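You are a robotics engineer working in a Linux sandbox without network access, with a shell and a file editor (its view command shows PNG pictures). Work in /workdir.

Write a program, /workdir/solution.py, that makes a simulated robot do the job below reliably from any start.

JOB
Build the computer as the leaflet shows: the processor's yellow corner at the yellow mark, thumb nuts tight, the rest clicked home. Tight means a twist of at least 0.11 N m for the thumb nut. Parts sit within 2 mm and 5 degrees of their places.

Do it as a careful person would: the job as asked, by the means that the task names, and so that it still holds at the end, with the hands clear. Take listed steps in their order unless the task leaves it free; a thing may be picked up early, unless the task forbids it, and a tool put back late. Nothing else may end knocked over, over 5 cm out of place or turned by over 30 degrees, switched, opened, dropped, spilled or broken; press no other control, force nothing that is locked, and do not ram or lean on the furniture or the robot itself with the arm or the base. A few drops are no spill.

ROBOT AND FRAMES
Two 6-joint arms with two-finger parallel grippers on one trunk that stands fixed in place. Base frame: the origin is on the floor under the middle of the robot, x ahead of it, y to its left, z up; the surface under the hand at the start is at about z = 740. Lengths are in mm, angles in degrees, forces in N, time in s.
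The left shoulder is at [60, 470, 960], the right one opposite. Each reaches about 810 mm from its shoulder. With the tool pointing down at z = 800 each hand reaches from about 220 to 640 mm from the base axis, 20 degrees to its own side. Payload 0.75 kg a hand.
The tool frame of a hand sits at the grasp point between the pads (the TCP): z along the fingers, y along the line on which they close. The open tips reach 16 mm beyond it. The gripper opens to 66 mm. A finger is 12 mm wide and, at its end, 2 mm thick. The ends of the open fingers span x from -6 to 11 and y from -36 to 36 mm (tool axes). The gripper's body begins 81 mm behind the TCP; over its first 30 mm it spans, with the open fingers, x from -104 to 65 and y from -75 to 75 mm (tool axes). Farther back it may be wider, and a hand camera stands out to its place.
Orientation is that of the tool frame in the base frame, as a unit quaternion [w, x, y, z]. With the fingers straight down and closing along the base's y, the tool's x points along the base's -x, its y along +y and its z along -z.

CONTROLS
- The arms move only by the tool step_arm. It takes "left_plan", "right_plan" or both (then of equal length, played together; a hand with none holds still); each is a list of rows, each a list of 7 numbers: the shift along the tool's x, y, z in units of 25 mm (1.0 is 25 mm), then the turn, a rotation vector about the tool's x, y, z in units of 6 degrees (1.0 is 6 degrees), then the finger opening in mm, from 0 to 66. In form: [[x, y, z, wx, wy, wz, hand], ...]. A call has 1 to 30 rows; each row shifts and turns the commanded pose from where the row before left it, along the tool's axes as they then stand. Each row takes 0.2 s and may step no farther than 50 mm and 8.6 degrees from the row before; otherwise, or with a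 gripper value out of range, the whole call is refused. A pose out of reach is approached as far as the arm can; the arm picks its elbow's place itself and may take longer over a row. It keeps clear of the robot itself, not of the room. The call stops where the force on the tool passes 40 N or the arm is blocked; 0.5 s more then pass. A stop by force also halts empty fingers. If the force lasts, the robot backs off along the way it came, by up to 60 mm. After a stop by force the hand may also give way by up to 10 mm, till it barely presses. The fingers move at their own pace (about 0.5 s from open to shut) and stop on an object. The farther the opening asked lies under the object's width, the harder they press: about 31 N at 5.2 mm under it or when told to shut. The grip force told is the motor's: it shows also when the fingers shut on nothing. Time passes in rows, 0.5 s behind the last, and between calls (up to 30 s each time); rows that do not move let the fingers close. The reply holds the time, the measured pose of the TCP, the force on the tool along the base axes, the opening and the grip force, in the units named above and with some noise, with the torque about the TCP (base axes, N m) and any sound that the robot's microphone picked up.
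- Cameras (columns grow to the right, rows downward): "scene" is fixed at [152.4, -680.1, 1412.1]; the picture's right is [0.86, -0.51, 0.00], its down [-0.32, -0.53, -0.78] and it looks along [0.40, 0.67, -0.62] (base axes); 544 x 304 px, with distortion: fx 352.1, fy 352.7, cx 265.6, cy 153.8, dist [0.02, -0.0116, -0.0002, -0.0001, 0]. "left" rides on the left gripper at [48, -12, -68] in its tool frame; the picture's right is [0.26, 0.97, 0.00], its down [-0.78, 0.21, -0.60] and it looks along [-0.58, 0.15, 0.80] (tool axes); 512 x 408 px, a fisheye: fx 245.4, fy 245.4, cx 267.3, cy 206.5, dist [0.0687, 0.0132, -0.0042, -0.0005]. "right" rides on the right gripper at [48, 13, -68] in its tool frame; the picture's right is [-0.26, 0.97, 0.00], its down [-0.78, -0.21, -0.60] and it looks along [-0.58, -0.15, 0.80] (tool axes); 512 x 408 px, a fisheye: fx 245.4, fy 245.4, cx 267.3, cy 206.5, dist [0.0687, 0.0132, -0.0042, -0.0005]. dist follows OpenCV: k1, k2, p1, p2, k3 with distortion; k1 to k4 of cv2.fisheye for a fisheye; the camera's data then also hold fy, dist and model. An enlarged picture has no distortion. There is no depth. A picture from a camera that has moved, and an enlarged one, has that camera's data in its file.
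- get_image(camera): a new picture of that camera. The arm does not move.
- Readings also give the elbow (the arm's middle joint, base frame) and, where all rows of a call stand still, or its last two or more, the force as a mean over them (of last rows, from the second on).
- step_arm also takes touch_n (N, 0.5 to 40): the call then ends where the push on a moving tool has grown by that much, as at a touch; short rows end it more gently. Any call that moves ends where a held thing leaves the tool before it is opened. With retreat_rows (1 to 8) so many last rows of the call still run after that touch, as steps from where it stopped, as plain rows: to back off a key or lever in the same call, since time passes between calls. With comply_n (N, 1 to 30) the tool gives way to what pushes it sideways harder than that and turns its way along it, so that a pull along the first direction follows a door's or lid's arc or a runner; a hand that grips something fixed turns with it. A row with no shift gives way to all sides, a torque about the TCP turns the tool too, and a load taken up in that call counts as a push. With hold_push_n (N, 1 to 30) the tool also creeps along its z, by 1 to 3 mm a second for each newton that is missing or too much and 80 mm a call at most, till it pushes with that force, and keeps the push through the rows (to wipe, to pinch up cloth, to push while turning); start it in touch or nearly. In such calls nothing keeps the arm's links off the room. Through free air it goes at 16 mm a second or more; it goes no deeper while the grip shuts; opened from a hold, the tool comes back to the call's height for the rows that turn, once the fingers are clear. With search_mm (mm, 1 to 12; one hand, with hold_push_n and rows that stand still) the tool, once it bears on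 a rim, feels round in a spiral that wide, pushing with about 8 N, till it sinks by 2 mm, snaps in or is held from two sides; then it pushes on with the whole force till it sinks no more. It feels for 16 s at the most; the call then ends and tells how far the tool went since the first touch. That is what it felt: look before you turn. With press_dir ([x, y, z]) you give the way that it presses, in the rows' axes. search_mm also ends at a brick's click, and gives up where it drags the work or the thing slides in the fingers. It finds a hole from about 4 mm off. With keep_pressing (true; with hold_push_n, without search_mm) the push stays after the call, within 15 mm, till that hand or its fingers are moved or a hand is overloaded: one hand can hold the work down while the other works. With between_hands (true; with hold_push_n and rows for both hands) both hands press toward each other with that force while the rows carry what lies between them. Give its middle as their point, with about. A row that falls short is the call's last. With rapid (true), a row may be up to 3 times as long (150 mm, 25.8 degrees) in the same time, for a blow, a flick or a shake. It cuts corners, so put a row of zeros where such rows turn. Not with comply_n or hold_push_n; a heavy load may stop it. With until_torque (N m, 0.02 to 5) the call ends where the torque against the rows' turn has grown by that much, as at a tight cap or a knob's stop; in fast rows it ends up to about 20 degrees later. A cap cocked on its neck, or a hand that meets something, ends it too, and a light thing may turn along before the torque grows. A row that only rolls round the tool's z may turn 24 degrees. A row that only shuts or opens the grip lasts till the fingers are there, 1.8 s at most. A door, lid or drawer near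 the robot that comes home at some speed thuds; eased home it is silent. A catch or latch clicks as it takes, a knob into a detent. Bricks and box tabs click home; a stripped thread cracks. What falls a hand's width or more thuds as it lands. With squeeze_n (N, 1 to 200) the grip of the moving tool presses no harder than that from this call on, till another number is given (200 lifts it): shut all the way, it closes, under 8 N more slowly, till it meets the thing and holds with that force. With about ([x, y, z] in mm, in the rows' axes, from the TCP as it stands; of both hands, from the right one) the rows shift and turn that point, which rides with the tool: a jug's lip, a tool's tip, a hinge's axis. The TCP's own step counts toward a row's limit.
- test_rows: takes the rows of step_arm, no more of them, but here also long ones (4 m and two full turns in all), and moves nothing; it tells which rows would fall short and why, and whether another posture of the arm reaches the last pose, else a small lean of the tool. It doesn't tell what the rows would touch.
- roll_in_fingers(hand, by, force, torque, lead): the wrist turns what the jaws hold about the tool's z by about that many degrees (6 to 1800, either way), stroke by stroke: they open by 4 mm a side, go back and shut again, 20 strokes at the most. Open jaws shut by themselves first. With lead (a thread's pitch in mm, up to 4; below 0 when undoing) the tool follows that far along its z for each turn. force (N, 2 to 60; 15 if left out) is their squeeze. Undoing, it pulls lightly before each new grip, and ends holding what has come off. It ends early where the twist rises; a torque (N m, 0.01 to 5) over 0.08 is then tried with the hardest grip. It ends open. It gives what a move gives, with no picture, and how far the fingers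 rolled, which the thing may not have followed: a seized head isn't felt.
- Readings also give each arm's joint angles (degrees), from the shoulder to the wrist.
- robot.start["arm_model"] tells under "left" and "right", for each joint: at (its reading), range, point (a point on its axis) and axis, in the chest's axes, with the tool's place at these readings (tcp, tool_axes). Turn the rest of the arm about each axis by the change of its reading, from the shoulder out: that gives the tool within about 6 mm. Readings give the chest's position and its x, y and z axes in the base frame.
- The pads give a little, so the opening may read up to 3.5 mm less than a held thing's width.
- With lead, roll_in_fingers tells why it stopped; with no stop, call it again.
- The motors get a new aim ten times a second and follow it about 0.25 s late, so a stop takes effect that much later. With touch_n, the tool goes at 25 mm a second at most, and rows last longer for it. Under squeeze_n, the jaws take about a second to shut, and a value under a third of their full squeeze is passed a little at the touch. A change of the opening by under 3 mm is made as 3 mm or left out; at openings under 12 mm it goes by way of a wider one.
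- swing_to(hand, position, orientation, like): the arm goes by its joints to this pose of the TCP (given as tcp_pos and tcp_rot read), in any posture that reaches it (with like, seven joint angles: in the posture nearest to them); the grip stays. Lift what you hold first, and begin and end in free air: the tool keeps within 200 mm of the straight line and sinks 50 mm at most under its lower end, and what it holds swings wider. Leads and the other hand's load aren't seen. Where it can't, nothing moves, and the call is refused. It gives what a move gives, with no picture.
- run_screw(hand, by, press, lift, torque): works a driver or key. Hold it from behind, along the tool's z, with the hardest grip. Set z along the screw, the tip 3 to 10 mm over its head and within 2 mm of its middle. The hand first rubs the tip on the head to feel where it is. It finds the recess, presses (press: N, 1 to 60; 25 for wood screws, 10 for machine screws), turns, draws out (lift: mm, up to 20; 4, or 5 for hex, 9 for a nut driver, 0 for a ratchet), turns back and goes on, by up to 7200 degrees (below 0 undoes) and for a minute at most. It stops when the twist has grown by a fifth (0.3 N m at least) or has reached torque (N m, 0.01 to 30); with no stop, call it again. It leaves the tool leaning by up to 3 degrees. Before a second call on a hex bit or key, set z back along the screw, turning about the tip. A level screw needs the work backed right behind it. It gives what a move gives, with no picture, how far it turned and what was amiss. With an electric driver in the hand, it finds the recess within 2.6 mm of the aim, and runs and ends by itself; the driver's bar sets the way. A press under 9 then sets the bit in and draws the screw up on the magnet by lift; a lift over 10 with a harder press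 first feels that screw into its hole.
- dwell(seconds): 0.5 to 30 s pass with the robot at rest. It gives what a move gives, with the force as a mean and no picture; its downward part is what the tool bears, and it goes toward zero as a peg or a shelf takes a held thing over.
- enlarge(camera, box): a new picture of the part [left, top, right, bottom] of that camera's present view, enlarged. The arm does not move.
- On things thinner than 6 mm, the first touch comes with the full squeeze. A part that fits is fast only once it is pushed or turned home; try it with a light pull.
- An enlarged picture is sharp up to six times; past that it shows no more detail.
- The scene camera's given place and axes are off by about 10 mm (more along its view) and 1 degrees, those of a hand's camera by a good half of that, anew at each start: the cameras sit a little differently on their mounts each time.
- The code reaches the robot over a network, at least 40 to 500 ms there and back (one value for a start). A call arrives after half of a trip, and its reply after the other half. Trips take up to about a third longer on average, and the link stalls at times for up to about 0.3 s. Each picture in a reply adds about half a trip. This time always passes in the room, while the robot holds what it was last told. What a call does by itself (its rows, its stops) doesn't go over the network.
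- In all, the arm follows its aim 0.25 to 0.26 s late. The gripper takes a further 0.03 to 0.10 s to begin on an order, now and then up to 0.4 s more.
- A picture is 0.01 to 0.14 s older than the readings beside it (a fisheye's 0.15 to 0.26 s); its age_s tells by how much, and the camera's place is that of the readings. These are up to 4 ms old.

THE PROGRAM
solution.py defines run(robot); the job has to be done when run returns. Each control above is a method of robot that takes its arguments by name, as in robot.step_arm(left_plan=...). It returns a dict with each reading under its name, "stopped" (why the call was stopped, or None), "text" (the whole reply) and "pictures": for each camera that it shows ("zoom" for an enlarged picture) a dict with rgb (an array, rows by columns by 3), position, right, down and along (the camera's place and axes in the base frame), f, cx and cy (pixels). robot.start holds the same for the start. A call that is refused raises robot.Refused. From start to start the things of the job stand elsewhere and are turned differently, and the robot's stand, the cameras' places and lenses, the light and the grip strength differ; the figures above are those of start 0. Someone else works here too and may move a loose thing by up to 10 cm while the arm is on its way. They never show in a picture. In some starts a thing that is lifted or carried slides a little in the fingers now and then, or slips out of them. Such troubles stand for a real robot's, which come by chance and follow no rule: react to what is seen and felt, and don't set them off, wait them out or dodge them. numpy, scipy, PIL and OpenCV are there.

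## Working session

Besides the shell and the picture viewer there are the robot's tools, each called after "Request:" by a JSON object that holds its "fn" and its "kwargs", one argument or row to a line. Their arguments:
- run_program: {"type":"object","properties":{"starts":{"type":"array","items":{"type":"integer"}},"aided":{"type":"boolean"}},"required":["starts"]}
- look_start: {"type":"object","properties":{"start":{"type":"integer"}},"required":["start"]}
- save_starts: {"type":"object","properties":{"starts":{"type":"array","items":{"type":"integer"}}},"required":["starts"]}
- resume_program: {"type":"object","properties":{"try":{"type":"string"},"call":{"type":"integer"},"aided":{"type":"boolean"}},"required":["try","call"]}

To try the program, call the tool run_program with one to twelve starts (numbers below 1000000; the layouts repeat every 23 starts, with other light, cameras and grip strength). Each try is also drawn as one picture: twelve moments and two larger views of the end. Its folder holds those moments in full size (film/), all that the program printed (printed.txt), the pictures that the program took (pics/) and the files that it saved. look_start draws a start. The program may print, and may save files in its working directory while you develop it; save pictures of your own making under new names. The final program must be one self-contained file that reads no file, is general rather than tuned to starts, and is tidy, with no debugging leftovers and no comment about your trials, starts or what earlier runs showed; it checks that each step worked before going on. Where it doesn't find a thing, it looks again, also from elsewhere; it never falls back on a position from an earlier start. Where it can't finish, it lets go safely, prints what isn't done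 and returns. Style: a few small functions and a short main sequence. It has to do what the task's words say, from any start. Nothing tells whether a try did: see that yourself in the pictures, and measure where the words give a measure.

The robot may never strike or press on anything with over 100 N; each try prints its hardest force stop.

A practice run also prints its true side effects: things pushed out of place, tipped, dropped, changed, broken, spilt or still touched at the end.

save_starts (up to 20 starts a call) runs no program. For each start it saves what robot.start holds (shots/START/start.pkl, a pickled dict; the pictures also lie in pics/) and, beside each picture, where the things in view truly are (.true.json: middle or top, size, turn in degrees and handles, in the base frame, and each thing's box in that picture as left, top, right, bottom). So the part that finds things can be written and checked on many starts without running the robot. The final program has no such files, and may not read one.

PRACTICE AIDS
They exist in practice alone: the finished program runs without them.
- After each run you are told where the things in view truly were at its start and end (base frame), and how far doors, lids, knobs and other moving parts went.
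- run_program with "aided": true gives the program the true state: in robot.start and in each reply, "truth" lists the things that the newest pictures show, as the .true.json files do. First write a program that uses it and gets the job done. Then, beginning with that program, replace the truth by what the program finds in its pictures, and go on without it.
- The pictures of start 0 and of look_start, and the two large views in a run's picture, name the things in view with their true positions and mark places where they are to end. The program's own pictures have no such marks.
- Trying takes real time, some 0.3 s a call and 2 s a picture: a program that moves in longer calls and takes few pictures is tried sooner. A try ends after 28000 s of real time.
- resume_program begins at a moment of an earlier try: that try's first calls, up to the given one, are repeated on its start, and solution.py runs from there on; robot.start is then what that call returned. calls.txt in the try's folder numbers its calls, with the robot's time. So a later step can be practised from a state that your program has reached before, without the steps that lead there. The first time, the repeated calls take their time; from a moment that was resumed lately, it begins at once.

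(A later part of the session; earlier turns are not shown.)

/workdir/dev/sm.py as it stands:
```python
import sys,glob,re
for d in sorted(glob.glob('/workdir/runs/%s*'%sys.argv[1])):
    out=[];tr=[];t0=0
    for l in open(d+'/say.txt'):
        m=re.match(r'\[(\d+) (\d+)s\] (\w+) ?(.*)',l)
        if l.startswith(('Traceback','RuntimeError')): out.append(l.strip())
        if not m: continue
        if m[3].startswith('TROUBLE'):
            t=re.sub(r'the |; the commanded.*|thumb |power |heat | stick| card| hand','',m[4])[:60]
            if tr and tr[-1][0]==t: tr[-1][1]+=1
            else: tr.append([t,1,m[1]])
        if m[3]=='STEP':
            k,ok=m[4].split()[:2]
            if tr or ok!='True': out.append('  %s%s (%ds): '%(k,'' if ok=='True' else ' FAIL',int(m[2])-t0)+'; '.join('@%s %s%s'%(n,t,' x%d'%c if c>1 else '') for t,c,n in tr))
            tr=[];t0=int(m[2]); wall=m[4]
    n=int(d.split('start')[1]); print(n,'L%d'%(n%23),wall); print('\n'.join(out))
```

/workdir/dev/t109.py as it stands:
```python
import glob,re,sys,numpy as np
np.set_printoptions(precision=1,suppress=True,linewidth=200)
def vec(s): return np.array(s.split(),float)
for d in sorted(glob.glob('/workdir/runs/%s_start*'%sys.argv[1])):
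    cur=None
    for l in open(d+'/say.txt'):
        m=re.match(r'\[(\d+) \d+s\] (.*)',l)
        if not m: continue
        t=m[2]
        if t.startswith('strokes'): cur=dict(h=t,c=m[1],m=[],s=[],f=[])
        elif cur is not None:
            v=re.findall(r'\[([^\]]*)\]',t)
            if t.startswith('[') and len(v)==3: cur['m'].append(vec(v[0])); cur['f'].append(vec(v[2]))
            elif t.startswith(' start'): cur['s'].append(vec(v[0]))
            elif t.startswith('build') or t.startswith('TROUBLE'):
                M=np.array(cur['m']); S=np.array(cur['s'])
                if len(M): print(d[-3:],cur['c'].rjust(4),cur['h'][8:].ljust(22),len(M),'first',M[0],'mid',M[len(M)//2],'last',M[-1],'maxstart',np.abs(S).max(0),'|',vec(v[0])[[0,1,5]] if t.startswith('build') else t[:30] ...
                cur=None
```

Request:
{"fn": "run_program", "kwargs": {
  "starts": [490,504,513,527,485,492,500,505,488,491,499,502]
}}

```text
start 490: the program ran to its end; ended at 3804 s after 2077 calls; force stops 0; side effects: none; picture: runs/063_start490/film.png
truly, at the start (base frame, mm): green motherboard middle [600.0, 220.0, 775.0], turned -90.0 degrees; processor middle [435.0, 140.0, 760.0], turned -90.0 degrees; copper cooler middle [435.0, 260.0, 766.0], turned -90.0 degrees; thumb nut middle [340.0, 75.0, 748.0], turned -114.0 degrees; thumb nut middle [399.0, 12.0, 756.0], turned 172.0 degrees; thumb nut middle [347.0, -19.0, 748.0], turned -172.0 degrees; thumb nut middle [354.0, -112.0, 748.0], turned 145.0 degrees; cooler fan middle [430.0, -160.0, 755.0], turned -90.0 degrees; purple heat sink middle [415.0, -255.0, 755.0], turned -90.0 degrees; memory stick middle [640.0, -265.0, 768.0], turned -90.0 degrees; memory stick middle [640.0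, -310.0, 768.0], turned -90.0 degrees; graphics card middle [530.0, -388.0, 787.0], turned -90.0 degrees; sound card middle [465.0, -391.0, 780.0], turned -90.0 degrees; teal drive middle [660.0, -370.0, 798.0], turned -90.0 degrees; teal drive middle [660.0, -430.0, 798.0], turned -90.0 degrees; green power button middle [410.0, -360.0, 761.0], turned -90.0 degrees
truly, at the end (base frame, mm): green motherboard middle [565.0, -24.0, 781.0], turned -70.0 degrees; copper cooler middle [600.0, 2.0, 793.0], turned -70.0 degrees; thumb nut middle [618.0, -47.0, 804.0], turned -44.0 degrees; thumb nut middle [618.0, 91.0, 789.0], turned 98.0 degrees; thumb nut middle [582.0, 50.0, 804.0], turned 154.0 degrees; thumb nut middle [511.0, -140.0, 789.0], turned 130.0 degrees; cooler fan middle [600.0, 2.0, 814.0], turned -70.0 degrees; purple heat sink middle [541.0, -6.0, 777.0], turned 110.0 degrees; memory stick middle [616.0, -76.0, 788.0], turned -70.0 degrees; memory stick middle [623.0, -96.0, 788.0], turned -70.0 degrees; graphics card middle [511.0, -29.0, 808.0], turned -70.0 degrees; sound card middle [468.0, -16.0, 801.0], turned -70.0 degrees; teal drive middle [657.0, -132.0, 808.0], turned -70.0 degrees; teal drive middle [668.0, -164.0, 808.0], turned -71.0 degrees; green power button middle [545.0, -191.0, 773.0], turned -70.0 degrees
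failed steps []

start 504: the program ran to its end; ended at 3589 s after 2007 calls; force stops 0; side effects: none; picture: runs/063_start504/film.png
truly, at the start (base frame, mm): green motherboard middle [550.0, 220.0, 775.0], turned -90.0 degrees; processor middle [385.0, 140.0, 760.0], turned -90.0 degrees; copper cooler middle [385.0, 260.0, 766.0], turned -90.0 degrees; thumb nut middle [380.0, 65.0, 769.0], turned -90.0 degrees; thumb nut middle [383.0, -12.0, 756.0], turned -127.0 degrees; thumb nut middle [305.0, -37.0, 748.0], turned 152.0 degrees; thumb nut middle [311.0, -135.0, 752.0], turned -142.0 degrees; cooler fan middle [380.0, -160.0, 755.0], turned -90.0 degrees; purple heat sink middle [326.0, -274.0, 755.0], turned 176.0 degrees; memory stick middle [590.0, -265.0, 768.0], turned -90.0 degrees; memory stick middle [590.0, -310.0, 768.0], turned -90.0 degrees; graphics card middle [480.0, -388.0, 787.0], turned -90.0 degrees; sound card middle [415.0, -391.0, 780.0], turned -90.0 degrees; teal drive middle [610.0, -370.0, 798.0], turned -90.0 degrees; teal drive middle [610.0, -430.0, 798.0], turned -90.0 degrees; green power button middle [360.0, -360.0, 761.0], turned -90.0 degrees
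truly, at the end (base frame, mm): green motherboard middle [540.0, 4.0, 781.0], turned -81.0 degrees; copper cooler middle [579.0, 23.0, 793.0], turned -80.0 degrees; thumb nut middle [613.0, 108.0, 789.0], turned -151.0 degrees; thumb nut middle [571.0, 74.0, 804.0], turned 91.0 degrees; thumb nut middle [465.0, -99.0, 789.0], turned 126.0 degrees; thumb nut middle [588.0, -29.0, 804.0], turned 123.0 degrees; cooler fan middle [579.0, 23.0, 814.0], turned -80.0 degrees; purple heat sink middle [520.0, 26.0, 777.0], turned 99.0 degrees; memory stick middle [580.0, -56.0, 788.0], turned -81.0 degrees; memory stick middle [584.0, -78.0, 788.0], turned -81.0 degrees; graphics card middle [486.0, 8.0, 808.0], turned -81.0 degrees; sound card middle [446.0, 29.0, 801.0], turned -81.0 degrees; teal drive middle [610.0, -118.0, 808.0], turned -81.0 degrees; teal drive middle [616.0, -151.0, 808.0], turned -81.0 degrees; green power button middle [490.0, -156.0, 773.0], turned -80.0 degrees
failed steps []

start 513: the program ran to its end; ended at 3842 s after 2034 calls; force stops 0; side effects: none; picture: runs/063_start513/film.png
truly, at the start (base frame, mm): green motherboard middle [600.0, 220.0, 775.0], turned -90.0 degrees; processor middle [435.0, 140.0, 760.0], turned -90.0 degrees; copper cooler middle [435.0, 260.0, 766.0], turned -90.0 degrees; thumb nut middle [340.0, 75.0, 748.0], turned -114.0 degrees; thumb nut middle [399.0, 12.0, 756.0], turned 172.0 degrees; thumb nut middle [347.0, -19.0, 748.0], turned -172.0 degrees; thumb nut middle [354.0, -112.0, 748.0], turned 145.0 degrees; cooler fan middle [430.0, -160.0, 755.0], turned -90.0 degrees; purple heat sink middle [415.0, -255.0, 755.0], turned -90.0 degrees; memory stick middle [640.0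, -265.0, 768.0], turned -90.0 degrees; memory stick middle [640.0, -310.0, 768.0], turned -90.0 degrees; graphics card middle [530.0, -388.0, 787.0], turned -90.0 degrees; sound card middle [465.0, -391.0, 780.0], turned -90.0 degrees; teal drive middle [660.0, -370.0, 798.0], turned -90.0 degrees; teal drive middle [660.0, -430.0, 798.0], turned -90.0 degrees; green power button middle [410.0, -360.0, 761.0], turned -90.0 degrees
truly, at the end (base frame, mm): green motherboard middle [565.0, -24.0, 781.0], turned -70.0 degrees; copper cooler middle [600.0, 2.0, 793.0], turned -70.0 degrees; thumb nut middle [618.0, 91.0, 789.0], turned -84.0 degrees; thumb nut middle [583.0, 51.0, 804.0], turned 76.0 degrees; thumb nut middle [511.0, -140.0, 789.0], turned 100.0 degrees; thumb nut middle [618.0, -47.0, 804.0], turned 155.0 degrees; cooler fan middle [600.0, 2.0, 814.0], turned -70.0 degrees; purple heat sink middle [541.0, -6.0, 777.0], turned 110.0 degrees; memory stick middle [616.0, -76.0, 788.0], turned -70.0 degrees; memory stick middle [623.0, -96.0, 788.0], turned -70.0 degrees; graphics card middle [511.0, -29.0, 808.0], turned -70.0 degrees; sound card middle [468.0, -15.0, 801.0], turned -70.0 degrees; teal drive middle [657.0, -132.0, 808.0], turned -70.0 degrees; teal drive middle [668.0, -164.0, 808.0], turned -70.0 degrees; green power button middle [545.0, -191.0, 773.0], turned -70.0 degrees
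failed steps []

start 527: the program ran to its end; ended at 4000 s after 1899 calls; force stops 0; side effects: none; picture: runs/063_start527/film.png
truly, at the start (base frame, mm): green motherboard middle [550.0, 220.0, 775.0], turned -90.0 degrees; processor middle [385.0, 140.0, 760.0], turned -90.0 degrees; copper cooler middle [385.0, 260.0, 766.0], turned -90.0 degrees; thumb nut middle [380.0, 65.0, 769.0], turned -90.0 degrees; thumb nut middle [383.0, -12.0, 756.0], turned -127.0 degrees; thumb nut middle [305.0, -37.0, 748.0], turned 152.0 degrees; thumb nut middle [311.0, -135.0, 752.0], turned -142.0 degrees; cooler fan middle [380.0, -160.0, 755.0], turned -90.0 degrees; purple heat sink middle [326.0, -274.0, 755.0], turned 176.0 degrees; memory stick middle [590.0, -265.0, 768.0], turned -90.0 degrees; memory stick middle [590.0, -310.0, 768.0], turned -90.0 degrees; graphics card middle [480.0, -388.0, 787.0], turned -90.0 degrees; sound card middle [415.0, -391.0, 780.0], turned -90.0 degrees; teal drive middle [610.0, -370.0, 798.0], turned -90.0 degrees; teal drive middle [610.0, -430.0, 798.0], turned -90.0 degrees; green power button middle [360.0, -360.0, 761.0], turned -90.0 degrees
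truly, at the end (base frame, mm): green motherboard middle [516.0, -45.0, 781.0], turned -78.0 degrees; copper cooler middle [554.0, -24.0, 793.0], turned -77.0 degrees; thumb nut middle [584.0, 63.0, 789.0], turned -135.0 degrees; thumb nut middle [543.0, 27.0, 804.0], turned 97.0 degrees; thumb nut middle [447.0, -152.0, 789.0], turned 151.0 degrees; thumb nut middle [565.0, -75.0, 804.0], turned 85.0 degrees; cooler fan middle [554.0, -24.0, 814.0], turned -78.0 degrees; purple heat sink middle [495.0, -24.0, 777.0], turned 102.0 degrees; memory stick middle [564.0, -124.0, 788.0], turned -78.0 degrees; memory stick middle [559.0, -103.0, 788.0], turned -78.0 degrees; graphics card middle [462.0, -43.0, 808.0], turned -78.0 degrees; sound card middle [421.0, -24.0, 801.0], turned -77.0 degrees; teal drive middle [600.0, -196.0, 808.0], turned -78.0 degrees; teal drive middle [593.0, -163.0, 808.0], turned -78.0 degrees; green power button middle [475.0, -207.0, 773.0], turned -78.0 degrees
failed steps []

start 485: the program ran to its end; ended at 3755 s after 1878 calls; force stops 0; side effects: none; picture: runs/063_start485/film.png
truly, at the start (base frame, mm): green motherboard middle [600.0, 270.0, 775.0], turned -90.0 degrees; processor middle [435.0, 190.0, 760.0], turned -90.0 degrees; copper cooler middle [435.0, 310.0, 766.0], turned -90.0 degrees; thumb nut middle [361.0, 141.0, 752.0], turned 160.0 degrees; thumb nut middle [383.0, 51.0, 756.0], turned 145.0 degrees; thumb nut middle [362.0, -21.0, 752.0], turned 158.0 degrees; thumb nut middle [385.0, -82.0, 756.0], turned 16.0 degrees; cooler fan middle [430.0, -110.0, 755.0], turned -90.0 degrees; purple heat sink middle [386.0, -399.0, 755.0], turned -117.0 degrees; memory stick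 middle [640.0, -215.0, 768.0], turned -90.0 degrees; memory stick middle [640.0, -260.0, 768.0], turned -90.0 degrees; graphics card middle [530.0, -337.0, 787.0], turned -90.0 degrees; sound card middle [465.0, -341.0, 780.0], turned -90.0 degrees; teal drive middle [660.0, -320.0, 798.0], turned -90.0 degrees; teal drive middle [660.0, -380.0, 798.0], turned -90.0 degrees; green power button middle [410.0, -310.0, 761.0], turned -90.0 degrees
truly, at the end (base frame, mm): green motherboard middle [565.0, -1.0, 781.0], turned -83.0 degrees; copper cooler middle [605.0, 16.0, 793.0], turned -83.0 degrees; thumb nut middle [644.0, 99.0, 789.0], turned 158.0 degrees; thumb nut middle [599.0, 68.0, 804.0], turned 121.0 degrees; thumb nut middle [611.0, -35.0, 804.0], turned 76.0 degrees; thumb nut middle [486.0, -101.0, 789.0], turned 93.0 degrees; cooler fan middle [605.0, 16.0, 814.0], turned -84.0 degrees; purple heat sink middle [546.0, 22.0, 777.0], turned -84.0 degrees; memory stick middle [602.0, -63.0, 788.0], turned -84.0 degrees; memory stick middle [604.0, -85.0, 788.0], turned -83.0 degrees; graphics card middle [511.0, 7.0, 808.0], turned -84.0 degrees; sound card middle [472.0, 30.0, 801.0], turned -83.0 degrees; teal drive middle [630.0, -126.0, 808.0], turned -83.0 degrees; teal drive middle [634.0, -160.0, 808.0], turned -84.0 degrees; green power button middle [508.0, -159.0, 773.0], turned -83.0 degrees
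failed steps []

start 492: the program ran to its end; ended at 4072 s after 1976 calls; force stops 0; side effects: none; picture: runs/063_start492/film.png
truly, at the start (base frame, mm): green motherboard middle [600.0, 270.0, 775.0], turned -90.0 degrees; processor middle [435.0, 190.0, 760.0], turned -90.0 degrees; copper cooler middle [435.0, 310.0, 766.0], turned -90.0 degrees; thumb nut middle [362.0, 136.0, 752.0], turned 162.0 degrees; thumb nut middle [358.0, 85.0, 752.0], turned 179.0 degrees; thumb nut middle [354.0, 19.0, 752.0], turned -169.0 degrees; thumb nut middle [364.0, -127.0, 751.0], turned -113.0 degrees; cooler fan middle [430.0, -110.0, 755.0], turned -90.0 degrees; purple heat sink middle [415.0, -205.0, 755.0], turned -90.0 degrees; memory stick middle [640.0, -215.0, 768.0], turned -90.0 degrees; memory stick middle [640.0, -260.0, 768.0], turned -90.0 degrees; graphics card middle [530.0, -338.0, 787.0], turned -90.0 degrees; sound card middle [465.0, -341.0, 780.0], turned -90.0 degrees; teal drive middle [660.0, -320.0, 798.0], turned -90.0 degrees; teal drive middle [660.0, -380.0, 798.0], turned -90.0 degrees; green power button middle [410.0, -310.0, 761.0], turned -90.0 degrees
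truly, at the end (base frame, mm): green motherboard middle [565.0, -5.0, 781.0], turned -84.0 degrees; copper cooler middle [606.0, 13.0, 793.0], turned -83.0 degrees; thumb nut middle [600.0, 64.0, 804.0], turned 125.0 degrees; thumb nut middle [645.0, 94.0, 789.0], turned 88.0 degrees; thumb nut middle [611.0, -40.0, 804.0], turned 115.0 degrees; thumb nut middle [486.0, -105.0, 789.0], turned 92.0 degrees; cooler fan middle [606.0, 13.0, 814.0], turned 7.0 degrees; purple heat sink middle [547.0, 18.0, 777.0], turned -84.0 degrees; memory stick middle [602.0, -67.0, 788.0], turned -84.0 degrees; memory stick middle [605.0, -89.0, 788.0], turned -84.0 degrees; graphics card middle [512.0, 3.0, 808.0], turned -84.0 degrees; sound card middle [473.0, 26.0, 801.0], turned -84.0 degrees; teal drive middle [630.0, -131.0, 808.0], turned -84.0 degrees; teal drive middle [634.0, -164.0, 808.0], turned -84.0 degrees; green power button middle [508.0, -163.0, 773.0], turned -84.0 degrees
failed steps []

start 500: the program ran to its end; ended at 3935 s after 2068 calls; force stops 0; side effects: none; picture: runs/063_start500/film.png
truly, at the start (base frame, mm): green motherboard middle [550.0, 170.0, 775.0], turned -90.0 degrees; processor middle [385.0, 90.0, 760.0], turned -90.0 degrees; copper cooler middle [385.0, 210.0, 766.0], turned -90.0 degrees; thumb nut middle [308.0, 24.0, 748.0], turned -145.0 degrees; thumb nut middle [293.0, -19.0, 747.0], turned 93.0 degrees; thumb nut middle [380.0, -89.0, 769.0], turned -90.0 degrees; thumb nut middle [302.0, -119.0, 751.0], turned 156.0 degrees; cooler fan middle [357.0, -498.0, 755.0], turned 98.0 degrees; purple heat sink middle [365.0, -305.0, 755.0], turned -90.0 degrees; memory stick middle [590.0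, -315.0, 768.0], turned -90.0 degrees; memory stick middle [590.0, -360.0, 768.0], turned -90.0 degrees; graphics card middle [480.0, -438.0, 787.0], turned -90.0 degrees; sound card middle [415.0, -441.0, 780.0], turned -90.0 degrees; teal drive middle [610.0, -420.0, 798.0], turned -90.0 degrees; teal drive middle [610.0, -480.0, 798.0], turned -90.0 degrees; green power button middle [360.0, -410.0, 761.0], turned -90.0 degrees
truly, at the end (base frame, mm): green motherboard middle [528.0, -100.0, 781.0], turned -97.0 degrees; copper cooler middle [571.0, -94.0, 793.0], turned -97.0 degrees; thumb nut middle [577.0, -41.0, 804.0], turned 50.0 degrees; thumb nut middle [628.0, -22.0, 789.0], turned -41.0 degrees; thumb nut middle [565.0, -145.0, 804.0], turned 178.0 degrees; thumb nut middle [429.0, -180.0, 789.0], turned 127.0 degrees; cooler fan middle [571.0, -94.0, 814.0], turned -7.0 degrees; purple heat sink middle [515.0, -73.0, 777.0], turned -97.0 degrees; memory stick middle [550.0, -169.0, 788.0], turned -97.0 degrees; memory stick middle [547.0, -191.0, 788.0], turned -97.0 degrees; graphics card middle [478.0, -80.0, 808.0], turned -97.0 degrees; sound card middle [445.0, -49.0, 801.0], turned -97.0 degrees; teal drive middle [559.0, -271.0, 808.0], turned -97.0 degrees; teal drive middle [563.0, -238.0, 808.0], turned -97.0 degrees; green power button middle [436.0, -241.0, 773.0], turned -97.0 degrees; computer frame middle [524.0, -140.0, 764.0], turned -97.0 degrees
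failed steps []

start 505: the program ran to its end; ended at 3781 s after 1910 calls; force stops 0; side effects: none; picture: runs/063_start505/film.png
truly, at the start (base frame, mm): green motherboard middle [550.0, 370.0, 775.0], turned -90.0 degrees; processor middle [385.0, 290.0, 760.0], turned -90.0 degrees; copper cooler middle [385.0, 410.0, 766.0], turned -90.0 degrees; thumb nut middle [380.0, 215.0, 769.0], turned -90.0 degrees; thumb nut middle [354.0, 157.0, 756.0], turned 167.0 degrees; thumb nut middle [301.0, 36.0, 751.0], turned -179.0 degrees; thumb nut middle [309.0, -38.0, 752.0], turned -124.0 degrees; cooler fan middle [380.0, -10.0, 755.0], turned -90.0 degrees; purple heat sink middle [300.0, -119.0, 747.0], turned -93.0 degrees; memory stick middle [590.0, -115.0, 768.0], turned -90.0 degrees; memory stick middle [590.0, -160.0, 768.0], turned -90.0 degrees; graphics card middle [480.0, -238.0, 787.0], turned -90.0 degrees; sound card middle [415.0, -241.0, 780.0], turned -90.0 degrees; teal drive middle [610.0, -220.0, 798.0], turned -90.0 degrees; teal drive middle [610.0, -280.0, 798.0], turned -90.0 degrees; green power button middle [388.0, -134.0, 761.0], turned -154.0 degrees
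truly, at the end (base frame, mm): green motherboard middle [527.0, 86.0, 781.0], turned -83.0 degrees; copper cooler middle [568.0, 103.0, 793.0], turned -84.0 degrees; thumb nut middle [607.0, 185.0, 789.0], turned -147.0 degrees; thumb nut middle [561.0, 154.0, 804.0], turned 125.0 degrees; thumb nut middle [448.0, -14.0, 789.0], turned 126.0 degrees; thumb nut middle [573.0, 51.0, 804.0], turned 87.0 degrees; cooler fan middle [568.0, 103.0, 814.0], turned -83.0 degrees; purple heat sink middle [508.0, 109.0, 777.0], turned -83.0 degrees; memory stick middle [564.0, 24.0, 788.0], turned -83.0 degrees; memory stick middle [567.0, 2.0, 788.0], turned -83.0 degrees; graphics card middle [474.0, 93.0, 808.0], turned -84.0 degrees; sound card middle [435.0, 116.0, 801.0], turned -83.0 degrees; teal drive middle [592.0, -40.0, 808.0], turned -84.0 degrees; teal drive middle [596.0, -74.0, 808.0], turned -84.0 degrees; green power button middle [470.0, -72.0, 773.0], turned -112.0 degrees
failed steps []

start 488: the program ran to its end; ended at 3191 s after 1700 calls; force stops 0; side effects: none; picture: runs/063_start488/film.png
truly, at the start (base frame, mm): green motherboard middle [550.0, 220.0, 775.0], turned -90.0 degrees; processor middle [385.0, 140.0, 760.0], turned -90.0 degrees; copper cooler middle [385.0, 260.0, 766.0], turned -90.0 degrees; thumb nut middle [316.0, 96.0, 753.0], turned 177.0 degrees; thumb nut middle [380.0, 13.0, 769.0], turned -90.0 degrees; thumb nut middle [380.0, -39.0, 769.0], turned -90.0 degrees; thumb nut middle [380.0, -91.0, 769.0], turned -90.0 degrees; cooler fan middle [380.0, -160.0, 755.0], turned -90.0 degrees; purple heat sink middle [335.0, -440.0, 755.0], turned -43.0 degrees; memory stick middle [590.0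, -265.0, 768.0], turned -90.0 degrees; memory stick middle [590.0, -310.0, 768.0], turned -90.0 degrees; graphics card middle [480.0, -388.0, 787.0], turned -90.0 degrees; sound card middle [415.0, -391.0, 780.0], turned -90.0 degrees; teal drive middle [610.0, -370.0, 798.0], turned -90.0 degrees; teal drive middle [610.0, -430.0, 798.0], turned -90.0 degrees; green power button middle [444.0, -287.0, 761.0], turned -3.0 degrees
truly, at the end (base frame, mm): green motherboard middle [527.0, 6.0, 781.0], turned -80.0 degrees; copper cooler middle [566.0, 26.0, 793.0], turned -80.0 degrees; thumb nut middle [557.0, 77.0, 804.0], turned 15.0 degrees; thumb nut middle [599.0, 111.0, 789.0], turned -132.0 degrees; thumb nut middle [576.0, -26.0, 804.0], turned -155.0 degrees; thumb nut middle [455.0, -99.0, 789.0], turned -133.0 degrees; cooler fan middle [566.0, 26.0, 814.0], turned -79.0 degrees; purple heat sink middle [507.0, 28.0, 777.0], turned -80.0 degrees; memory stick middle [569.0, -54.0, 788.0], turned -80.0 degrees; memory stick middle [573.0, -75.0, 788.0], turned -80.0 degrees; graphics card middle [474.0, 10.0, 808.0], turned -80.0 degrees; sound card middle [433.0, 30.0, 801.0], turned -79.0 degrees; teal drive middle [601.0, -114.0, 808.0], turned -79.0 degrees; teal drive middle [607.0, -148.0, 808.0], turned -79.0 degrees; green power button middle [481.0, -155.0, 773.0], turned 122.0 degrees
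failed steps []

start 491: the program ran to its end; ended at 3646 s after 1893 calls; force stops 0; side effects: none; picture: runs/063_start491/film.png
truly, at the start (base frame, mm): green motherboard middle [550.0, 320.0, 775.0], turned -90.0 degrees; processor middle [385.0, 240.0, 760.0], turned -90.0 degrees; copper cooler middle [385.0, 360.0, 766.0], turned -90.0 degrees; thumb nut middle [315.0, 224.0, 753.0], turned -169.0 degrees; thumb nut middle [356.0, 88.0, 756.0], turned -92.0 degrees; thumb nut middle [302.0, 49.0, 748.0], turned 172.0 degrees; thumb nut middle [318.0, -31.0, 753.0], turned -174.0 degrees; cooler fan middle [380.0, -60.0, 755.0], turned -90.0 degrees; purple heat sink middle [313.0, -120.0, 752.0], turned -90.0 degrees; memory stick middle [590.0, -165.0, 768.0], turned -90.0 degrees; memory stick middle [590.0, -210.0, 768.0], turned -90.0 degrees; graphics card middle [480.0, -288.0, 787.0], turned -90.0 degrees; sound card middle [415.0, -291.0, 780.0], turned -90.0 degrees; teal drive middle [610.0, -270.0, 798.0], turned -90.0 degrees; teal drive middle [610.0, -330.0, 798.0], turned -90.0 degrees; green power button middle [360.0, -260.0, 761.0], turned -90.0 degrees
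truly, at the end (base frame, mm): green motherboard middle [516.0, 49.0, 781.0], turned -89.0 degrees; copper cooler middle [558.0, 63.0, 793.0], turned -88.0 degrees; thumb nut middle [604.0, 141.0, 789.0], turned 96.0 degrees; thumb nut middle [428.0, -43.0, 789.0], turned 88.0 degrees; thumb nut middle [559.0, 10.0, 804.0], turned 173.0 degrees; thumb nut middle [557.0, 114.0, 804.0], turned 22.0 degrees; cooler fan middle [558.0, 63.0, 814.0], turned 2.0 degrees; purple heat sink middle [500.0, 74.0, 777.0], turned -89.0 degrees; memory stick middle [547.0, -16.0, 788.0], turned -89.0 degrees; memory stick middle [548.0, -38.0, 788.0], turned -89.0 degrees; graphics card middle [464.0, 62.0, 808.0], turned -89.0 degrees; sound card middle [427.0, 88.0, 801.0], turned -89.0 degrees; teal drive middle [569.0, -82.0, 808.0], turned -89.0 degrees; teal drive middle [570.0, -116.0, 808.0], turned -89.0 degrees; green power button middle [444.0, -103.0, 773.0], turned -88.0 degrees
failed steps []

start 499: the program ran to its end; ended at 3213 s after 1794 calls; force stops 0; side effects: none; picture: runs/063_start499/film.png
truly, at the start (base frame, mm): green motherboard middle [550.0, 220.0, 775.0], turned -90.0 degrees; processor middle [385.0, 140.0, 760.0], turned -90.0 degrees; copper cooler middle [385.0, 260.0, 766.0], turned -90.0 degrees; thumb nut middle [311.0, 72.0, 753.0], turned -173.0 degrees; thumb nut middle [330.0, 10.0, 756.0], turned -130.0 degrees; thumb nut middle [380.0, -39.0, 769.0], turned -90.0 degrees; thumb nut middle [309.0, -77.0, 752.0], turned -176.0 degrees; cooler fan middle [380.0, -160.0, 755.0], turned -90.0 degrees; purple heat sink middle [331.0, -448.0, 755.0], turned -27.0 degrees; memory stick middle [590.0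, -265.0, 768.0], turned -90.0 degrees; memory stick middle [590.0, -310.0, 768.0], turned -90.0 degrees; graphics card middle [480.0, -388.0, 787.0], turned -90.0 degrees; sound card middle [415.0, -391.0, 780.0], turned -90.0 degrees; teal drive middle [610.0, -370.0, 798.0], turned -90.0 degrees; teal drive middle [610.0, -430.0, 798.0], turned -90.0 degrees; green power button middle [360.0, -360.0, 761.0], turned -90.0 degrees
truly, at the end (base frame, mm): green motherboard middle [524.0, 8.0, 781.0], turned -78.0 degrees; copper cooler middle [563.0, 29.0, 793.0], turned -78.0 degrees; thumb nut middle [594.0, 115.0, 789.0], turned 114.0 degrees; thumb nut middle [574.0, -23.0, 804.0], turned 85.0 degrees; thumb nut middle [454.0, -98.0, 789.0], turned -132.0 degrees; thumb nut middle [553.0, 79.0, 804.0], turned 46.0 degrees; cooler fan middle [563.0, 29.0, 814.0], turned -78.0 degrees; purple heat sink middle [504.0, 29.0, 777.0], turned 102.0 degrees; memory stick middle [567.0, -51.0, 788.0], turned -78.0 degrees; memory stick middle [571.0, -72.0, 788.0], turned -78.0 degrees; graphics card middle [471.0, 11.0, 808.0], turned -78.0 degrees; sound card middle [430.0, 30.0, 801.0], turned -79.0 degrees; teal drive middle [600.0, -111.0, 808.0], turned -79.0 degrees; teal drive middle [607.0, -144.0, 808.0], turned -78.0 degrees; green power button middle [481.0, -154.0, 773.0], turned -77.0 degrees
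failed steps []

start 502: the program ran to its end; ended at 3600 s after 1892 calls; force stops 0; side effects: none; picture: runs/063_start502/film.png
truly, at the start (base frame, mm): green motherboard middle [600.0, 270.0, 775.0], turned -90.0 degrees; processor middle [435.0, 190.0, 760.0], turned -90.0 degrees; copper cooler middle [435.0, 310.0, 766.0], turned -90.0 degrees; thumb nut middle [430.0, 115.0, 769.0], turned -90.0 degrees; thumb nut middle [430.0, 63.0, 769.0], turned -90.0 degrees; thumb nut middle [430.0, 11.0, 769.0], turned -90.0 degrees; thumb nut middle [343.0, -31.0, 748.0], turned -145.0 degrees; cooler fan middle [430.0, -110.0, 755.0], turned -90.0 degrees; purple heat sink middle [395.0, -388.0, 755.0], turned -115.0 degrees; memory stick middle [640.0, -215.0, 768.0], turned -90.0 degrees; memory stick middle [640.0, -260.0, 768.0], turned -90.0 degrees; graphics card middle [530.0, -337.0, 787.0], turned -90.0 degrees; sound card middle [465.0, -341.0, 780.0], turned -90.0 degrees; teal drive middle [660.0, -320.0, 798.0], turned -90.0 degrees; teal drive middle [660.0, -380.0, 798.0], turned -90.0 degrees; green power button middle [424.0, -239.0, 761.0], turned 159.0 degrees
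truly, at the end (base frame, mm): green motherboard middle [566.0, -1.0, 781.0], turned -84.0 degrees; copper cooler middle [606.0, 16.0, 793.0], turned -83.0 degrees; thumb nut middle [600.0, 67.0, 804.0], turned 96.0 degrees; thumb nut middle [646.0, 98.0, 789.0], turned -147.0 degrees; thumb nut middle [486.0, -101.0, 789.0], turned -151.0 degrees; thumb nut middle [612.0, -36.0, 804.0], turned -21.0 degrees; cooler fan middle [606.0, 16.0, 814.0], turned -84.0 degrees; purple heat sink middle [547.0, 22.0, 777.0], turned -84.0 degrees; memory stick middle [603.0, -63.0, 788.0], turned -84.0 degrees; memory stick middle [605.0, -85.0, 788.0], turned -84.0 degrees; graphics card middle [512.0, 7.0, 808.0], turned -84.0 degrees; sound card middle [474.0, 30.0, 801.0], turned -84.0 degrees; teal drive middle [630.0, -127.0, 808.0], turned -84.0 degrees; teal drive middle [634.0, -161.0, 808.0], turned -84.0 degrees; green power button middle [508.0, -159.0, 773.0], turned -131.0 degrees
failed steps []
```

```bash
cd /workdir/dev; python sm.py 063 2>&1 | cut -c1-240; python t109.py 063 | cut -c1-170; grep -c DRAG /workdir/runs/063_*/say.txt
```

```text
485 L2 15 True wall 3866 cpu 601
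  12 (172s): @1559 graphics is not where it was
488 L5 15 True wall 3213 cpu 460

490 L7 15 True wall 3901 cpu 691
  0 (504s): @134 motherboard slipped out of fingers x2
  6 (534s): @1139 fingers did not close as they should
491 L8 15 True wall 3810 cpu 552
  5 (584s): @741 something is in way of fingers
492 L9 15 True wall 3938 cpu 595

499 L16 15 True wall 3337 cpu 500

500 L17 15 True wall 3741 cpu 523

502 L19 15 True wall 3685 cpu 536
  4 (175s): @632 cooler slipped out of fingers
  7 (317s): @1134 sink slipped out of fingers
504 L21 15 True wall 3711 cpu 541
  1 (606s): @225 something is in way of fingers
505 L22 15 True wall 3745 cpu 538

513 L7 15 True wall 3895 cpu 634

527 L21 15 True wall 3873 cpu 583
  5 (651s): @705 nut slipped out of fingers
  7 (332s): @1230 sink slipped out of fingers
485  273 right 161 15.0 4.7     20 first [-1.   0.8  0.1] mid [-0.2  0.6  0.2] last [-1.5  1.4 -0.5] maxstart [1.9 1.3 2. ] | [-0.6 -0.9 -0.3]
485  448 left 119 35.0 4.7      25 first [-0.4  1.1 -0.8] mid [-0.5  0.7 -1.6] last [-0.6  0.1 -0.5] maxstart [1.7 2.5 3.1] | [0.4 1.  0.5]
485  751 left 91 45.0 4.7       29 first [-0.3 -0.8  0.9] mid [-0.8 -0.3 -2.2] last [-1.1  0.8 -2.7] maxstart [2.1 2.5 4. ] | [ 0.4 -0.1  0. ]
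485  971 left 140 25.0 4.7      20 first [-0.3  1.4  0.1] mid [-0.2 -1.9  1.2] last [0.1 0.4 0.2] maxstart [2.1 2.5 2.2] | [0.8 1.2 0.5]
488  242 right 182 0.0 4.7      16 first [ 0.8  0.6 -0.3] mid [-1.   1.1  1. ] last [-1.   1.2  1.9] maxstart [1.1 2.2 2.1] | [-0.3 -1.   0.1]
488  370 left 112 35.0 4.7      21 first [2.5 0.1 2.7] mid [2.9 0.8 0.1] last [ 5.2  8.3 -1.9] maxstart [1.9 1.9 5. ] | [-2.7 -1.4  0.7]
488  481 left 112 35.0 0        4 first [1.3 1.9 1.6] mid [ 1.1  2.3 -0. ] last [ 0.6  2.7 -1.2] maxstart [0.6 4.3 3.9] | [-0.4 -0.3 -0.1]
488  709 right 91 45.0 4.7      29 first [-0.7  0.6 -1. ] mid [ 0.   0.6 -1.9] last [-3.9  1.4 -2.8] maxstart [1.4 2.2 2.7] | [-0.8 -0.3 -0.5]
488  898 left 126 35.0 4.7      20 first [-0.8 -1.3  1.5] mid [-0.7 -0.3 -1. ] last [-0.1  3.1 -1. ] maxstart [1.2 1.6 2.7] | [0.6 1.  0.6]
488  971 left 126 35.0 0        3 first [-1.3 -1.   1.2] mid [-1.   0.4 -0.6] last [-0.4  0.4 -0. ] maxstart [1.6 2.4 2.2] | [-0.4  0.8  0.2]
490  401 right 182 0.0 4.7      20 first [-0.7  1.3  0.7] mid [0.1 1.1 2.3] last [-1.3  0.6  1. ] maxstart [1.2 1.5 2.3] | [ 0.3  0.4 -0.1]
490  566 left 91 45.0 4.7       6 first [1.6 1.5 0.5] mid [ 2.6  2.7 -0.6] last [ 3.5  6.4 -4.9] maxstart [1.3 1.9 2.2] | [-2.3  0.7  0.9]
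490  602 left 98 45.0 3.58      9 first [ 0.8 -0.3  0.2] mid [ 2.8  2.9 -1.2] last [ 4.3  4.9 -1.1] maxstart [1.6 1.4 1.9] | [-2.6  0.1  0.9]
490  640 left 98 45.0 1.76      18 first [ 1.4  2.  -0.5] mid [3.  5.2 1.2] last [2.8 4.3 0.8] maxstart [1.4 2.8 2.3] | [-1.6 -0.2  0.8]
490  968 right 77 45.0 4.7      36 first [-1.  -0.5 -2.4] mid [-0.8 -0.4 -2.1] last [-1.4 -0.5 -1.1] maxstart [2.5 1.9 3.6] | [ 0.7 -0.1 -0.1]
490 1226 left 105 45.0 4.7      28 first [-0.8 -1.1  0.8] mid [-1.2 -1.4 -0.6] last [-1.3 -0.8 -0.3] maxstart [2.2 1.8 2.8] | [ 1.  -0.2 -0.2]
491  263 right 161 15.0 4.7     21 first [-0.1 -0.4 -1.4] mid [0.4 0.3 0.8] last [-1.   1.8  0.7] maxstart [2.2 1.4 3.8] | [-0.6 -0.   0.7]
491  436 left 98 45.0 4.7       23 first [-0.9 -0.8 -1.7] mid [-0.1 -2.5 -1.8] last [-1.5 -5.1 -0.6] maxstart [1.6 1.4 1.8] | [2.  1.6 0.4]
491  519 left 98 45.0 0.05      5 first [-0.2 -0.8 -0.8] mid [-0.1  0.5 -0.8] last [ 0.2  1.2 -0.8] maxstart [1.4 1.4 1.4] | [-1.6  1.5  0.8]
491  841 left 84 45.0 4.7       32 first [-1.1  0.5 -0.8] mid [-1.1 -1.1 -1.6] last [-1.7  1.6 -2. ] maxstart [1.5 1.6 1.8] | [0. 0. 0.]
491 1080 left 133 35.0 4.7      18 first [-0.7 -1.9  1.1] mid [ 0.1 -1.  -1.1] last [ 1.   2.9 -0.9] maxstart [1.  2.  1.8] | [-0.7  1.6  1. ]
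491 1151 left 140 35.0 0        4 first [-0.6  0.1 -0.3] mid [ 0.6  2.5 -1.1] last [ 1.6  4.2 -1.1] maxstart [1.6 1.9 1.5] | [-1.2  1.6  0.8]
491 1175 left 140 35.0 0        2 first [-0.3  1.3 -0.9] mid [ 0.2  2.  -1.1] last [ 0.2  2.  -1.1] maxstart [1.1 2.3 1.2] | [-1.2  0.8  0.4]
492  313 right 161 25.0 4.7     21 first [-1.1  1.   0.9] mid [-0.   0.7 -1.2] last [-4.6  4.  -0.8] maxstart [2.5 1.8 5.3] | [-0.5 -1.1 -0.4]
492  413 right 161 25.0 0       3 first [-1.2  1.1  0.4] mid [-0.5  1.1  0.4] last [-2.6  2.3  1.3] maxstart [1.5 0.6 0.4] | [ 0.3 -0.9 -0.1]
492  532 left 119 35.0 4.7      23 first [-0.8  0.1 -0.9] mid [-0.9 -0.6 -2.1] last [-0.9  2.3 -3. ] maxstart [1.2 2.6 4.1] | [0.9 1.1 0.6]
492  884 left 84 45.0 4.7       32 first [-0.1  1.1 -1.4] mid [-0.3  0.6 -2.7] last [-0.8  1.4 -2.2] maxstart [1.1 1.6 2.2] | [ 1.1 -0.6  0. ]
492 1105 left 140 35.0 4.7      20 first [-0.7  0.9  0.2] mid [-0.6 -0.1 -0.9] last [-0.2  1.3 -0.5] maxstart [1.1 1.6 1.4] | [0.1 1.  0.5]
499  257 right 182 0.0 4.7      16 first [-1.1  0.3  1.2] mid [0.6 1.2 1. ] last [-1.1  0.9  1.3] maxstart [2.2 1.8 1.7] | [-0.3 -0.9  0.1]
499  413 left 112 35.0 4.7      15 first [ 1.  -0.7  1.4] mid [2.6 1.4 1. ] last [3.7 2.2 1. ] maxstart [1.6 2.5 2. ] | [-2.  -0.4  0.6]
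499  477 left 112 35.0 1.2      10 first [ 0.7 -1.   0.9] mid [ 1.3  2.2 -0.4] last [1.5 0.7 2.1] maxstart [0.9 2.6 3. ] | [-0.7 -0.3  0.1]
499  780 right 91 45.0 4.7      30 first [-0.4 -0.6 -0.9] mid [ 1.3 -0.4  0. ] last [-2.1  0.5 -2.1] maxstart [2.3 2.2 1.5] | [0. 0. 0.]
499  983 left 126 35.0 4.7      22 first [-1.2 -1.4  1.6] mid [ 0.2 -0.7 -0.4] last [1.2 1.9 0.7] maxstart [1.6 3.1 2. ] | [-0.6  1.8  0.5]
499 1070 left 126 35.0 0        4 first [-1.   0.3 -0.3] mid [0.3 1.9 0.3] last [0.6 1.1 0.1] maxstart [1.9 1.7 1.2] | [-0.6  1.2  0.3]
500  344 right 182 0.0 4.7      17 first [-1.6  0.6  0.5] mid [-1.1  1.1  0.6] last [-1.7  1.1  0.8] maxstart [1.1 1.4 1.5] | [0. 0. 0.]
500  493 right 42 45.0 4.7      87 first [-0.6 -0.1 -0.5] mid [ 0.3 -0.1 -0.2] last [-1.1 -0.4 -0.9] maxstart [3.  2.  4.1] | [-0.   0.3 -0.2]
500 1133 right 161 35.0 4.7     15 first [ 0.9 -1.7 -0.1] mid [ 1.3 -0.8  2. ] last [-1.1  2.2  1.3] maxstart [1.8 1.7 2.6] | [-1.3 -1.6 -0.4]
500 1221 right 161 35.0 0       5 first [-1.6  2.8  1.5] mid [-1.3  2.7  0.5] last [-1.4  2.7  0.6] maxstart [1.8 0.8 1.1] | [-1.4 -1.7 -0.5]
500 1339 right 105 45.0 4.7     26 first [ 0.9 -1.   0.8] mid [ 2.4 -1.9  1.6] last [-0.8 -1.6 -0.8] maxstart [1.4 1.4 1.7] | [ 0.5 -0.1 -0. ]
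502  266 right 147 25.0 4.7     19 first [-1.4  1.3  1. ] mid [-0.8  1.2  1.2] last [-2.6  2.2 -0.2] maxstart [3.4 1.1 3.8] | [-0.9 -0.5 -0.4]
502  423 left 126 35.0 4.7      32 first [-0.1 -1.1  1. ] mid [-0.9 -2.6  0.6] last [-0.1 -0.5  1.5] maxstart [1.7 3.2 3.2] | [1.2 0.9 0.5]
502  807 left 91 45.0 4.7       29 first [-0.1 -0.7  1.6] mid [-0.5 -1.3  1.5] last [-0.5 -1.1  1.2] maxstart [1.6 1.9 1.9] | [0.8 0.  0.1]
502  977 left 147 35.0 4.7      20 first [-0.  -1.   2.3] mid [ 1.2 -0.7  1.3] last [1.6 1.6 0.8] maxstart [1.6 2.5 1.8] | [-0.8  0.6  0.6]
504  307 right 182 0.0 4.7      21 first [-0.5  0.7  0.7] mid [-0.3  1.2  0.5] last [-0.9  1.1  1.6] maxstart [2.6 2.3 2.7] | [-0.2 -0.5  0.1]
504  477 left 112 35.0 4.7      22 first [ 1.  -1.6  1.6] mid [-0.4 -2.2  0.3] last [ 0.2 -6.6  3.2] maxstart [1.5 2.6 5. ] | [1.5 0.5 0.1]
504  568 left 112 35.0 0        3 first [0.7 3.8 0.5] mid [1.1 2.4 1. ] last [1.1 0.8 1.3] maxstart [1.1 1.9 0.8] | [-0.2  0.1  0.1]
504  831 right 84 45.0 4.7      13 first [-2.2  2.5 -1.2] mid [-3.3  4.7 -0.1] last [-4.8  5.6 -0.5] maxstart [2.  1.5 3. ] | [-3.5 -3.7 -1.3]
504  890 right 91 45.0 2.48     20 first [-0.9  1.1 -0.4] mid [-1.4  1.6  0.8] last [-1.7  2.3 -0.5] maxstart [1.6 1.4 7.2] | [-1.  -1.  -0.3]
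504 1143 left 119 35.0 4.7      24 first [-0.3 -1.6  1.5] mid [ 0.1 -2.1  2.6] last [0.5 0.5 1.2] maxstart [2.5 3.5 7.8] | [-0.   1.6  0.6]
505  336 left 182 0.0 4.7       19 first [-0.7  2.4 -1.1] mid [0.2 1.5 2.3] last [-0.1  1.1  0.8] maxstart [1.3 2.4 5.8] | [0. 0. 0.]
505  495 left 112 35.0 4.7      29 first [1.4 1.1 2. ] mid [2.1 0.1 0.1] last [0.5 2.9 0.3] maxstart [2.1 1.6 3. ] | [-1.1  1.3  0.5]
505  828 left 119 45.0 4.7      22 first [ 0.2 -2.   2.5] mid [ 0.2 -1.6  1.1] last [ 0.3  2.3 -0. ] maxstart [2.3 1.5 2.8] | [0.3 0.6 0.2]
505  912 left 119 45.0 0        2 first [0.6 1.  2.1] mid [0.5 1.6 1.8] last [0.5 1.6 1.8] maxstart [2.1 2.7 1. ] | [-0.2  0.3 -0. ]
505 1018 left 168 15.0 4.7      14 first [-0.6 -1.2  1.4] mid [ 0.1 -1.5  1.1] last [ 2.2  1.7 -0.5] maxstart [1.6 2.3 1.5] | [-0.8  0.9  0.6]
505 1078 left 175 15.0 0        3 first [0.2 0.8 0.8] mid [0.7 0.4 0.3] last [ 0.8 -0.4  1.2] maxstart [0.6 2.3 0.8] | [-0.7  0.6  0.4]
513  298 right 182 0.0 4.7      19 first [ 1.1  1.1 -0.9] mid [-0.8  1.2  1.9] last [-1.1  1.2  1.2] maxstart [1.5 2.1 2.7] | [0. 0. 0.]
513  470 left 91 45.0 4.7       9 first [1.6 1.  1.5] mid [ 3.2  2.8 -0.1] last [4.8 3.9 1.1] maxstart [1.6 1.6 1.1] | [-2.6  0.3  1. ]
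513  512 left 98 45.0 3.02      6 first [1.7 1.4 0.5] mid [4.6 3.1 1.3] last [5.5 4.1 1.6] maxstart [2.3 1.9 2. ] | [-3.2  0.5  1.1]
513  542 left 98 45.0 1.81      16 first [1.6 0.1 3.3] mid [1.5 1.  0.1] last [0.7 3.4 0.2] maxstart [1.  1.9 3.6] | [0.1 0.5 0.5]
513  902 right 77 45.0 4.7      36 first [-0.2 -0.3 -0.2] mid [-0.1 -0.7 -1.2] last [-1.  -0.5 -1.8] maxstart [0.9 1.4 1.8] | [ 0.6  0.5 -0.2]
513 1119 left 105 45.0 4.7      26 first [-0.7  0.5 -3. ] mid [-0.7 -1.1 -0.1] last [-0.7  1.   0.4] maxstart [1.9 1.6 3.3] | [0.5 0.4 0.2]
527  272 right 182 0.0 4.7      16 first [0.4 0.6 1.1] mid [0.1 1.3 1.5] last [-1.5  1.1  1.2] maxstart [1.3 1.7 1.9] | [0. 0. 0.]
527  405 left 112 35.0 4.7      22 first [ 2.2 -0.7  2.5] mid [ 1.1 -0.7  1.9] last [2.  4.3 1.3] maxstart [1.4 2.  7.5] | [ 0.1 -0.1  0.4]
527  503 left 119 35.0 0        2 first [ 0.  -0.9  1.7] mid [ 0.  -0.9  0.9] last [ 0.  -0.9  0.9] maxstart [1.2 4.4 1.1] | [ 0.7  0.2 -0.2]
527  797 right 84 45.0 4.7      33 first [-1.9  1.1 -1.1] mid [-1.3  1.6 -0.5] last [-3.5  1.5 -1.8] maxstart [1.9 1.6 2.8] | [-1.  -0.9 -0.5]
527 1054 left 133 35.0 4.7      18 first [ 0.  -1.8  2.7] mid [ 1.9 -1.3  5.7] last [2.  1.8 3.1] maxstart [1.2 2.3 1.7] | [-0.9  1.9  0.6]
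527 1123 left 133 35.0 0        3 first [-0.2 -1.5  2.4] mid [ 0.8 -0.1  1.4] last [ 0.8 -0.3  2.1] maxstart [2.2 2.2 1.8] | [-0.6  1.4  0.3]
/workdir/runs/063_start485/say.txt:2
/workdir/runs/063_start488/say.txt:1
/workdir/runs/063_start490/say.txt:2
/workdir/runs/063_start491/say.txt:1
/workdir/runs/063_start492/say.txt:2
/workdir/runs/063_start499/say.txt:1
/workdir/runs/063_start500/say.txt:1
/workdir/runs/063_start502/say.txt:2
/workdir/runs/063_start504/say.txt:1
/workdir/runs/063_start505/say.txt:2
/workdir/runs/063_start513/say.txt:2
/workdir/runs/063_start527/say.txt:2
```

```bash
cd /workdir/dev; cat final.py; python final.py; wc /workdir/solution.py; sed -n 1,60p /workdir/solution.py
```

```text
# builds the tidy solution: src without the say/snap statements
import ast,glob,sys,re,builtins
head=open('/workdir/dev/head.txt').read()
src=''.join(open(f).read() for f in sorted(glob.glob('/workdir/dev/src/*.py')))
tree=ast.parse(src); lines=src.split('\n'); drop=set()
for n in ast.walk(tree):
    if isinstance(n,ast.Expr) and isinstance(n.value,ast.Call) and getattr(n.value.func,'id','') in('say','snap'):
        for l in range(n.lineno,n.end_lineno+1): drop.add(l-1)
        assert re.match(r'\s*(say|snap)\(',lines[n.lineno-1]),lines[n.lineno-1]
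        for m in ast.walk(n):
            if isinstance(m,ast.Call) and getattr(m.func,'attr','') in('look','pictures','settle','move','call'): print('SIDE EFFECT',lines[n.lineno-1])
out=head+'\n'.join(l for i,l in enumerate(lines) if i not in drop)
tree=ast.parse(out)
# crude lint: unused locals, unused or undefined globals
defined={n.name for n in tree.body if isinstance(n,(ast.FunctionDef,ast.ClassDef))}
for n in tree.body:
    if isinstance(n,ast.Assign): defined|={m.id for t in n.targets for m in ast.walk(t) if isinstance(m,ast.Name)}
    if isinstance(n,(ast.Import,ast.ImportFrom)): defined|={(a.asname or a.name) for a in n.names}
loads=[m.id for m in ast.walk(tree) if isinstance(m,ast.Name) and isinstance(m.ctx,ast.Load)]
print('unused globals',defined-set(loads)-{'run'})
attrs={m.attr for m in ast.walk(tree) if isinstance(m,ast.Attribute) and isinstance(m.ctx,ast.Load)}
print('unused methods',[f.name for c in tree.body if isinstance(c,ast.ClassDef) for f in c.body if isinstance(f,ast.FunctionDef) and f.name not in attrs and f.name[0]!='_'])
print('unused attrs',{m.attr for m in ast.walk(tree) if isinstance(m,ast.Attribute) and isinstance(m.ctx,ast.Store)}-attrs)
for top in tree.body:
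  for f in ([top] if isinstance(top,ast.FunctionDef) else [g for g in top.body if isinstance(g,ast.FunctionDef)] if isinstance(top,ast.ClassDef) else []):
    st={m.id for m in ast.walk(f) if isinstance(m,ast.Name) and isinstance(m.ctx,ast.Store)}|{m.arg for m in ast.walk(f) if isinstance(m,ast.arg)}|{m.name for m in ast.walk(f) if isinstance(m,(ast.ExceptHandler,ast.FunctionDef)) and m.name and m is not f}
    ld={m.id for m in ast.walk(f) if isinstance(m,ast.Name) and isinstance(m.ctx,ast.Load)}
    if st-ld-{'_','self'}: print('unused in',f.name,st-ld-{'_','self'})
    if ld-st-defined-set(dir(builtins)): print('UNDEFINED in',f.name,ld-st-defined-set(dir(builtins)))
print(len(out.split('\n')),'lines; longest',max(map(len,out.split('\n'))))
open(sys.argv[1] if len(sys.argv)>1 else '/workdir/solution.py','w').write(out)
unused globals set()
unused methods []
unused attrs set()
unused in find_build {'azimuth'}
2412 lines; longest 139
  2411  15900 120481 /workdir/solution.py
"""Build the computer as the leaflet shows.

The program keeps a model of the bench and of every part, and lays its edges onto the hand cameras' pictures.
That tells where the parts are, how they sit in the fingers, and how far the arms' readings are off.
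One hand fits a part while the other one's camera watches; each step is checked, and tried again after any trouble.
"""
from contextlib import suppress
from itertools import permutations, product

import cv2
import numpy as np
from scipy.spatial import ConvexHull, cKDTree
from scipy.spatial.transform import Rotation


# ---------------------------------------------------------------- geometry

X, Y, Z = np.eye(3)


def unit(v):
    v = np.asarray(v, float)
    return v / np.maximum(np.linalg.norm(v, axis=-1, keepdims=True), 1e-9)


def rot(v):
    """Rotation matrix of a rotation vector in degrees."""
    return Rotation.from_rotvec(np.radians(v)).as_matrix()


def rotvec(R):
    return np.degrees(Rotation.from_matrix(R[:3, :3]).as_rotvec())


def frame(p=(0, 0, 0), R=None):
    T = np.eye(4)
    T[:3, 3] = p
    if R is not None:
        T[:3, :3] = R
    return T


def inv(T):
    return frame(-T[:3, :3].T @ T[:3, 3], T[:3, :3].T)


def apply(T, points):
    return np.asarray(points, float) @ T[:3, :3].T + T[:3, 3]


def twist(d):
    """Pose from a shift (mm) and a rotation vector (degrees)."""
    return frame(d[:3], rot(d[3:]))


def untwist(T):
    return np.r_[T[:3, 3], rotvec(T)]


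def turned(T, v, about):
```

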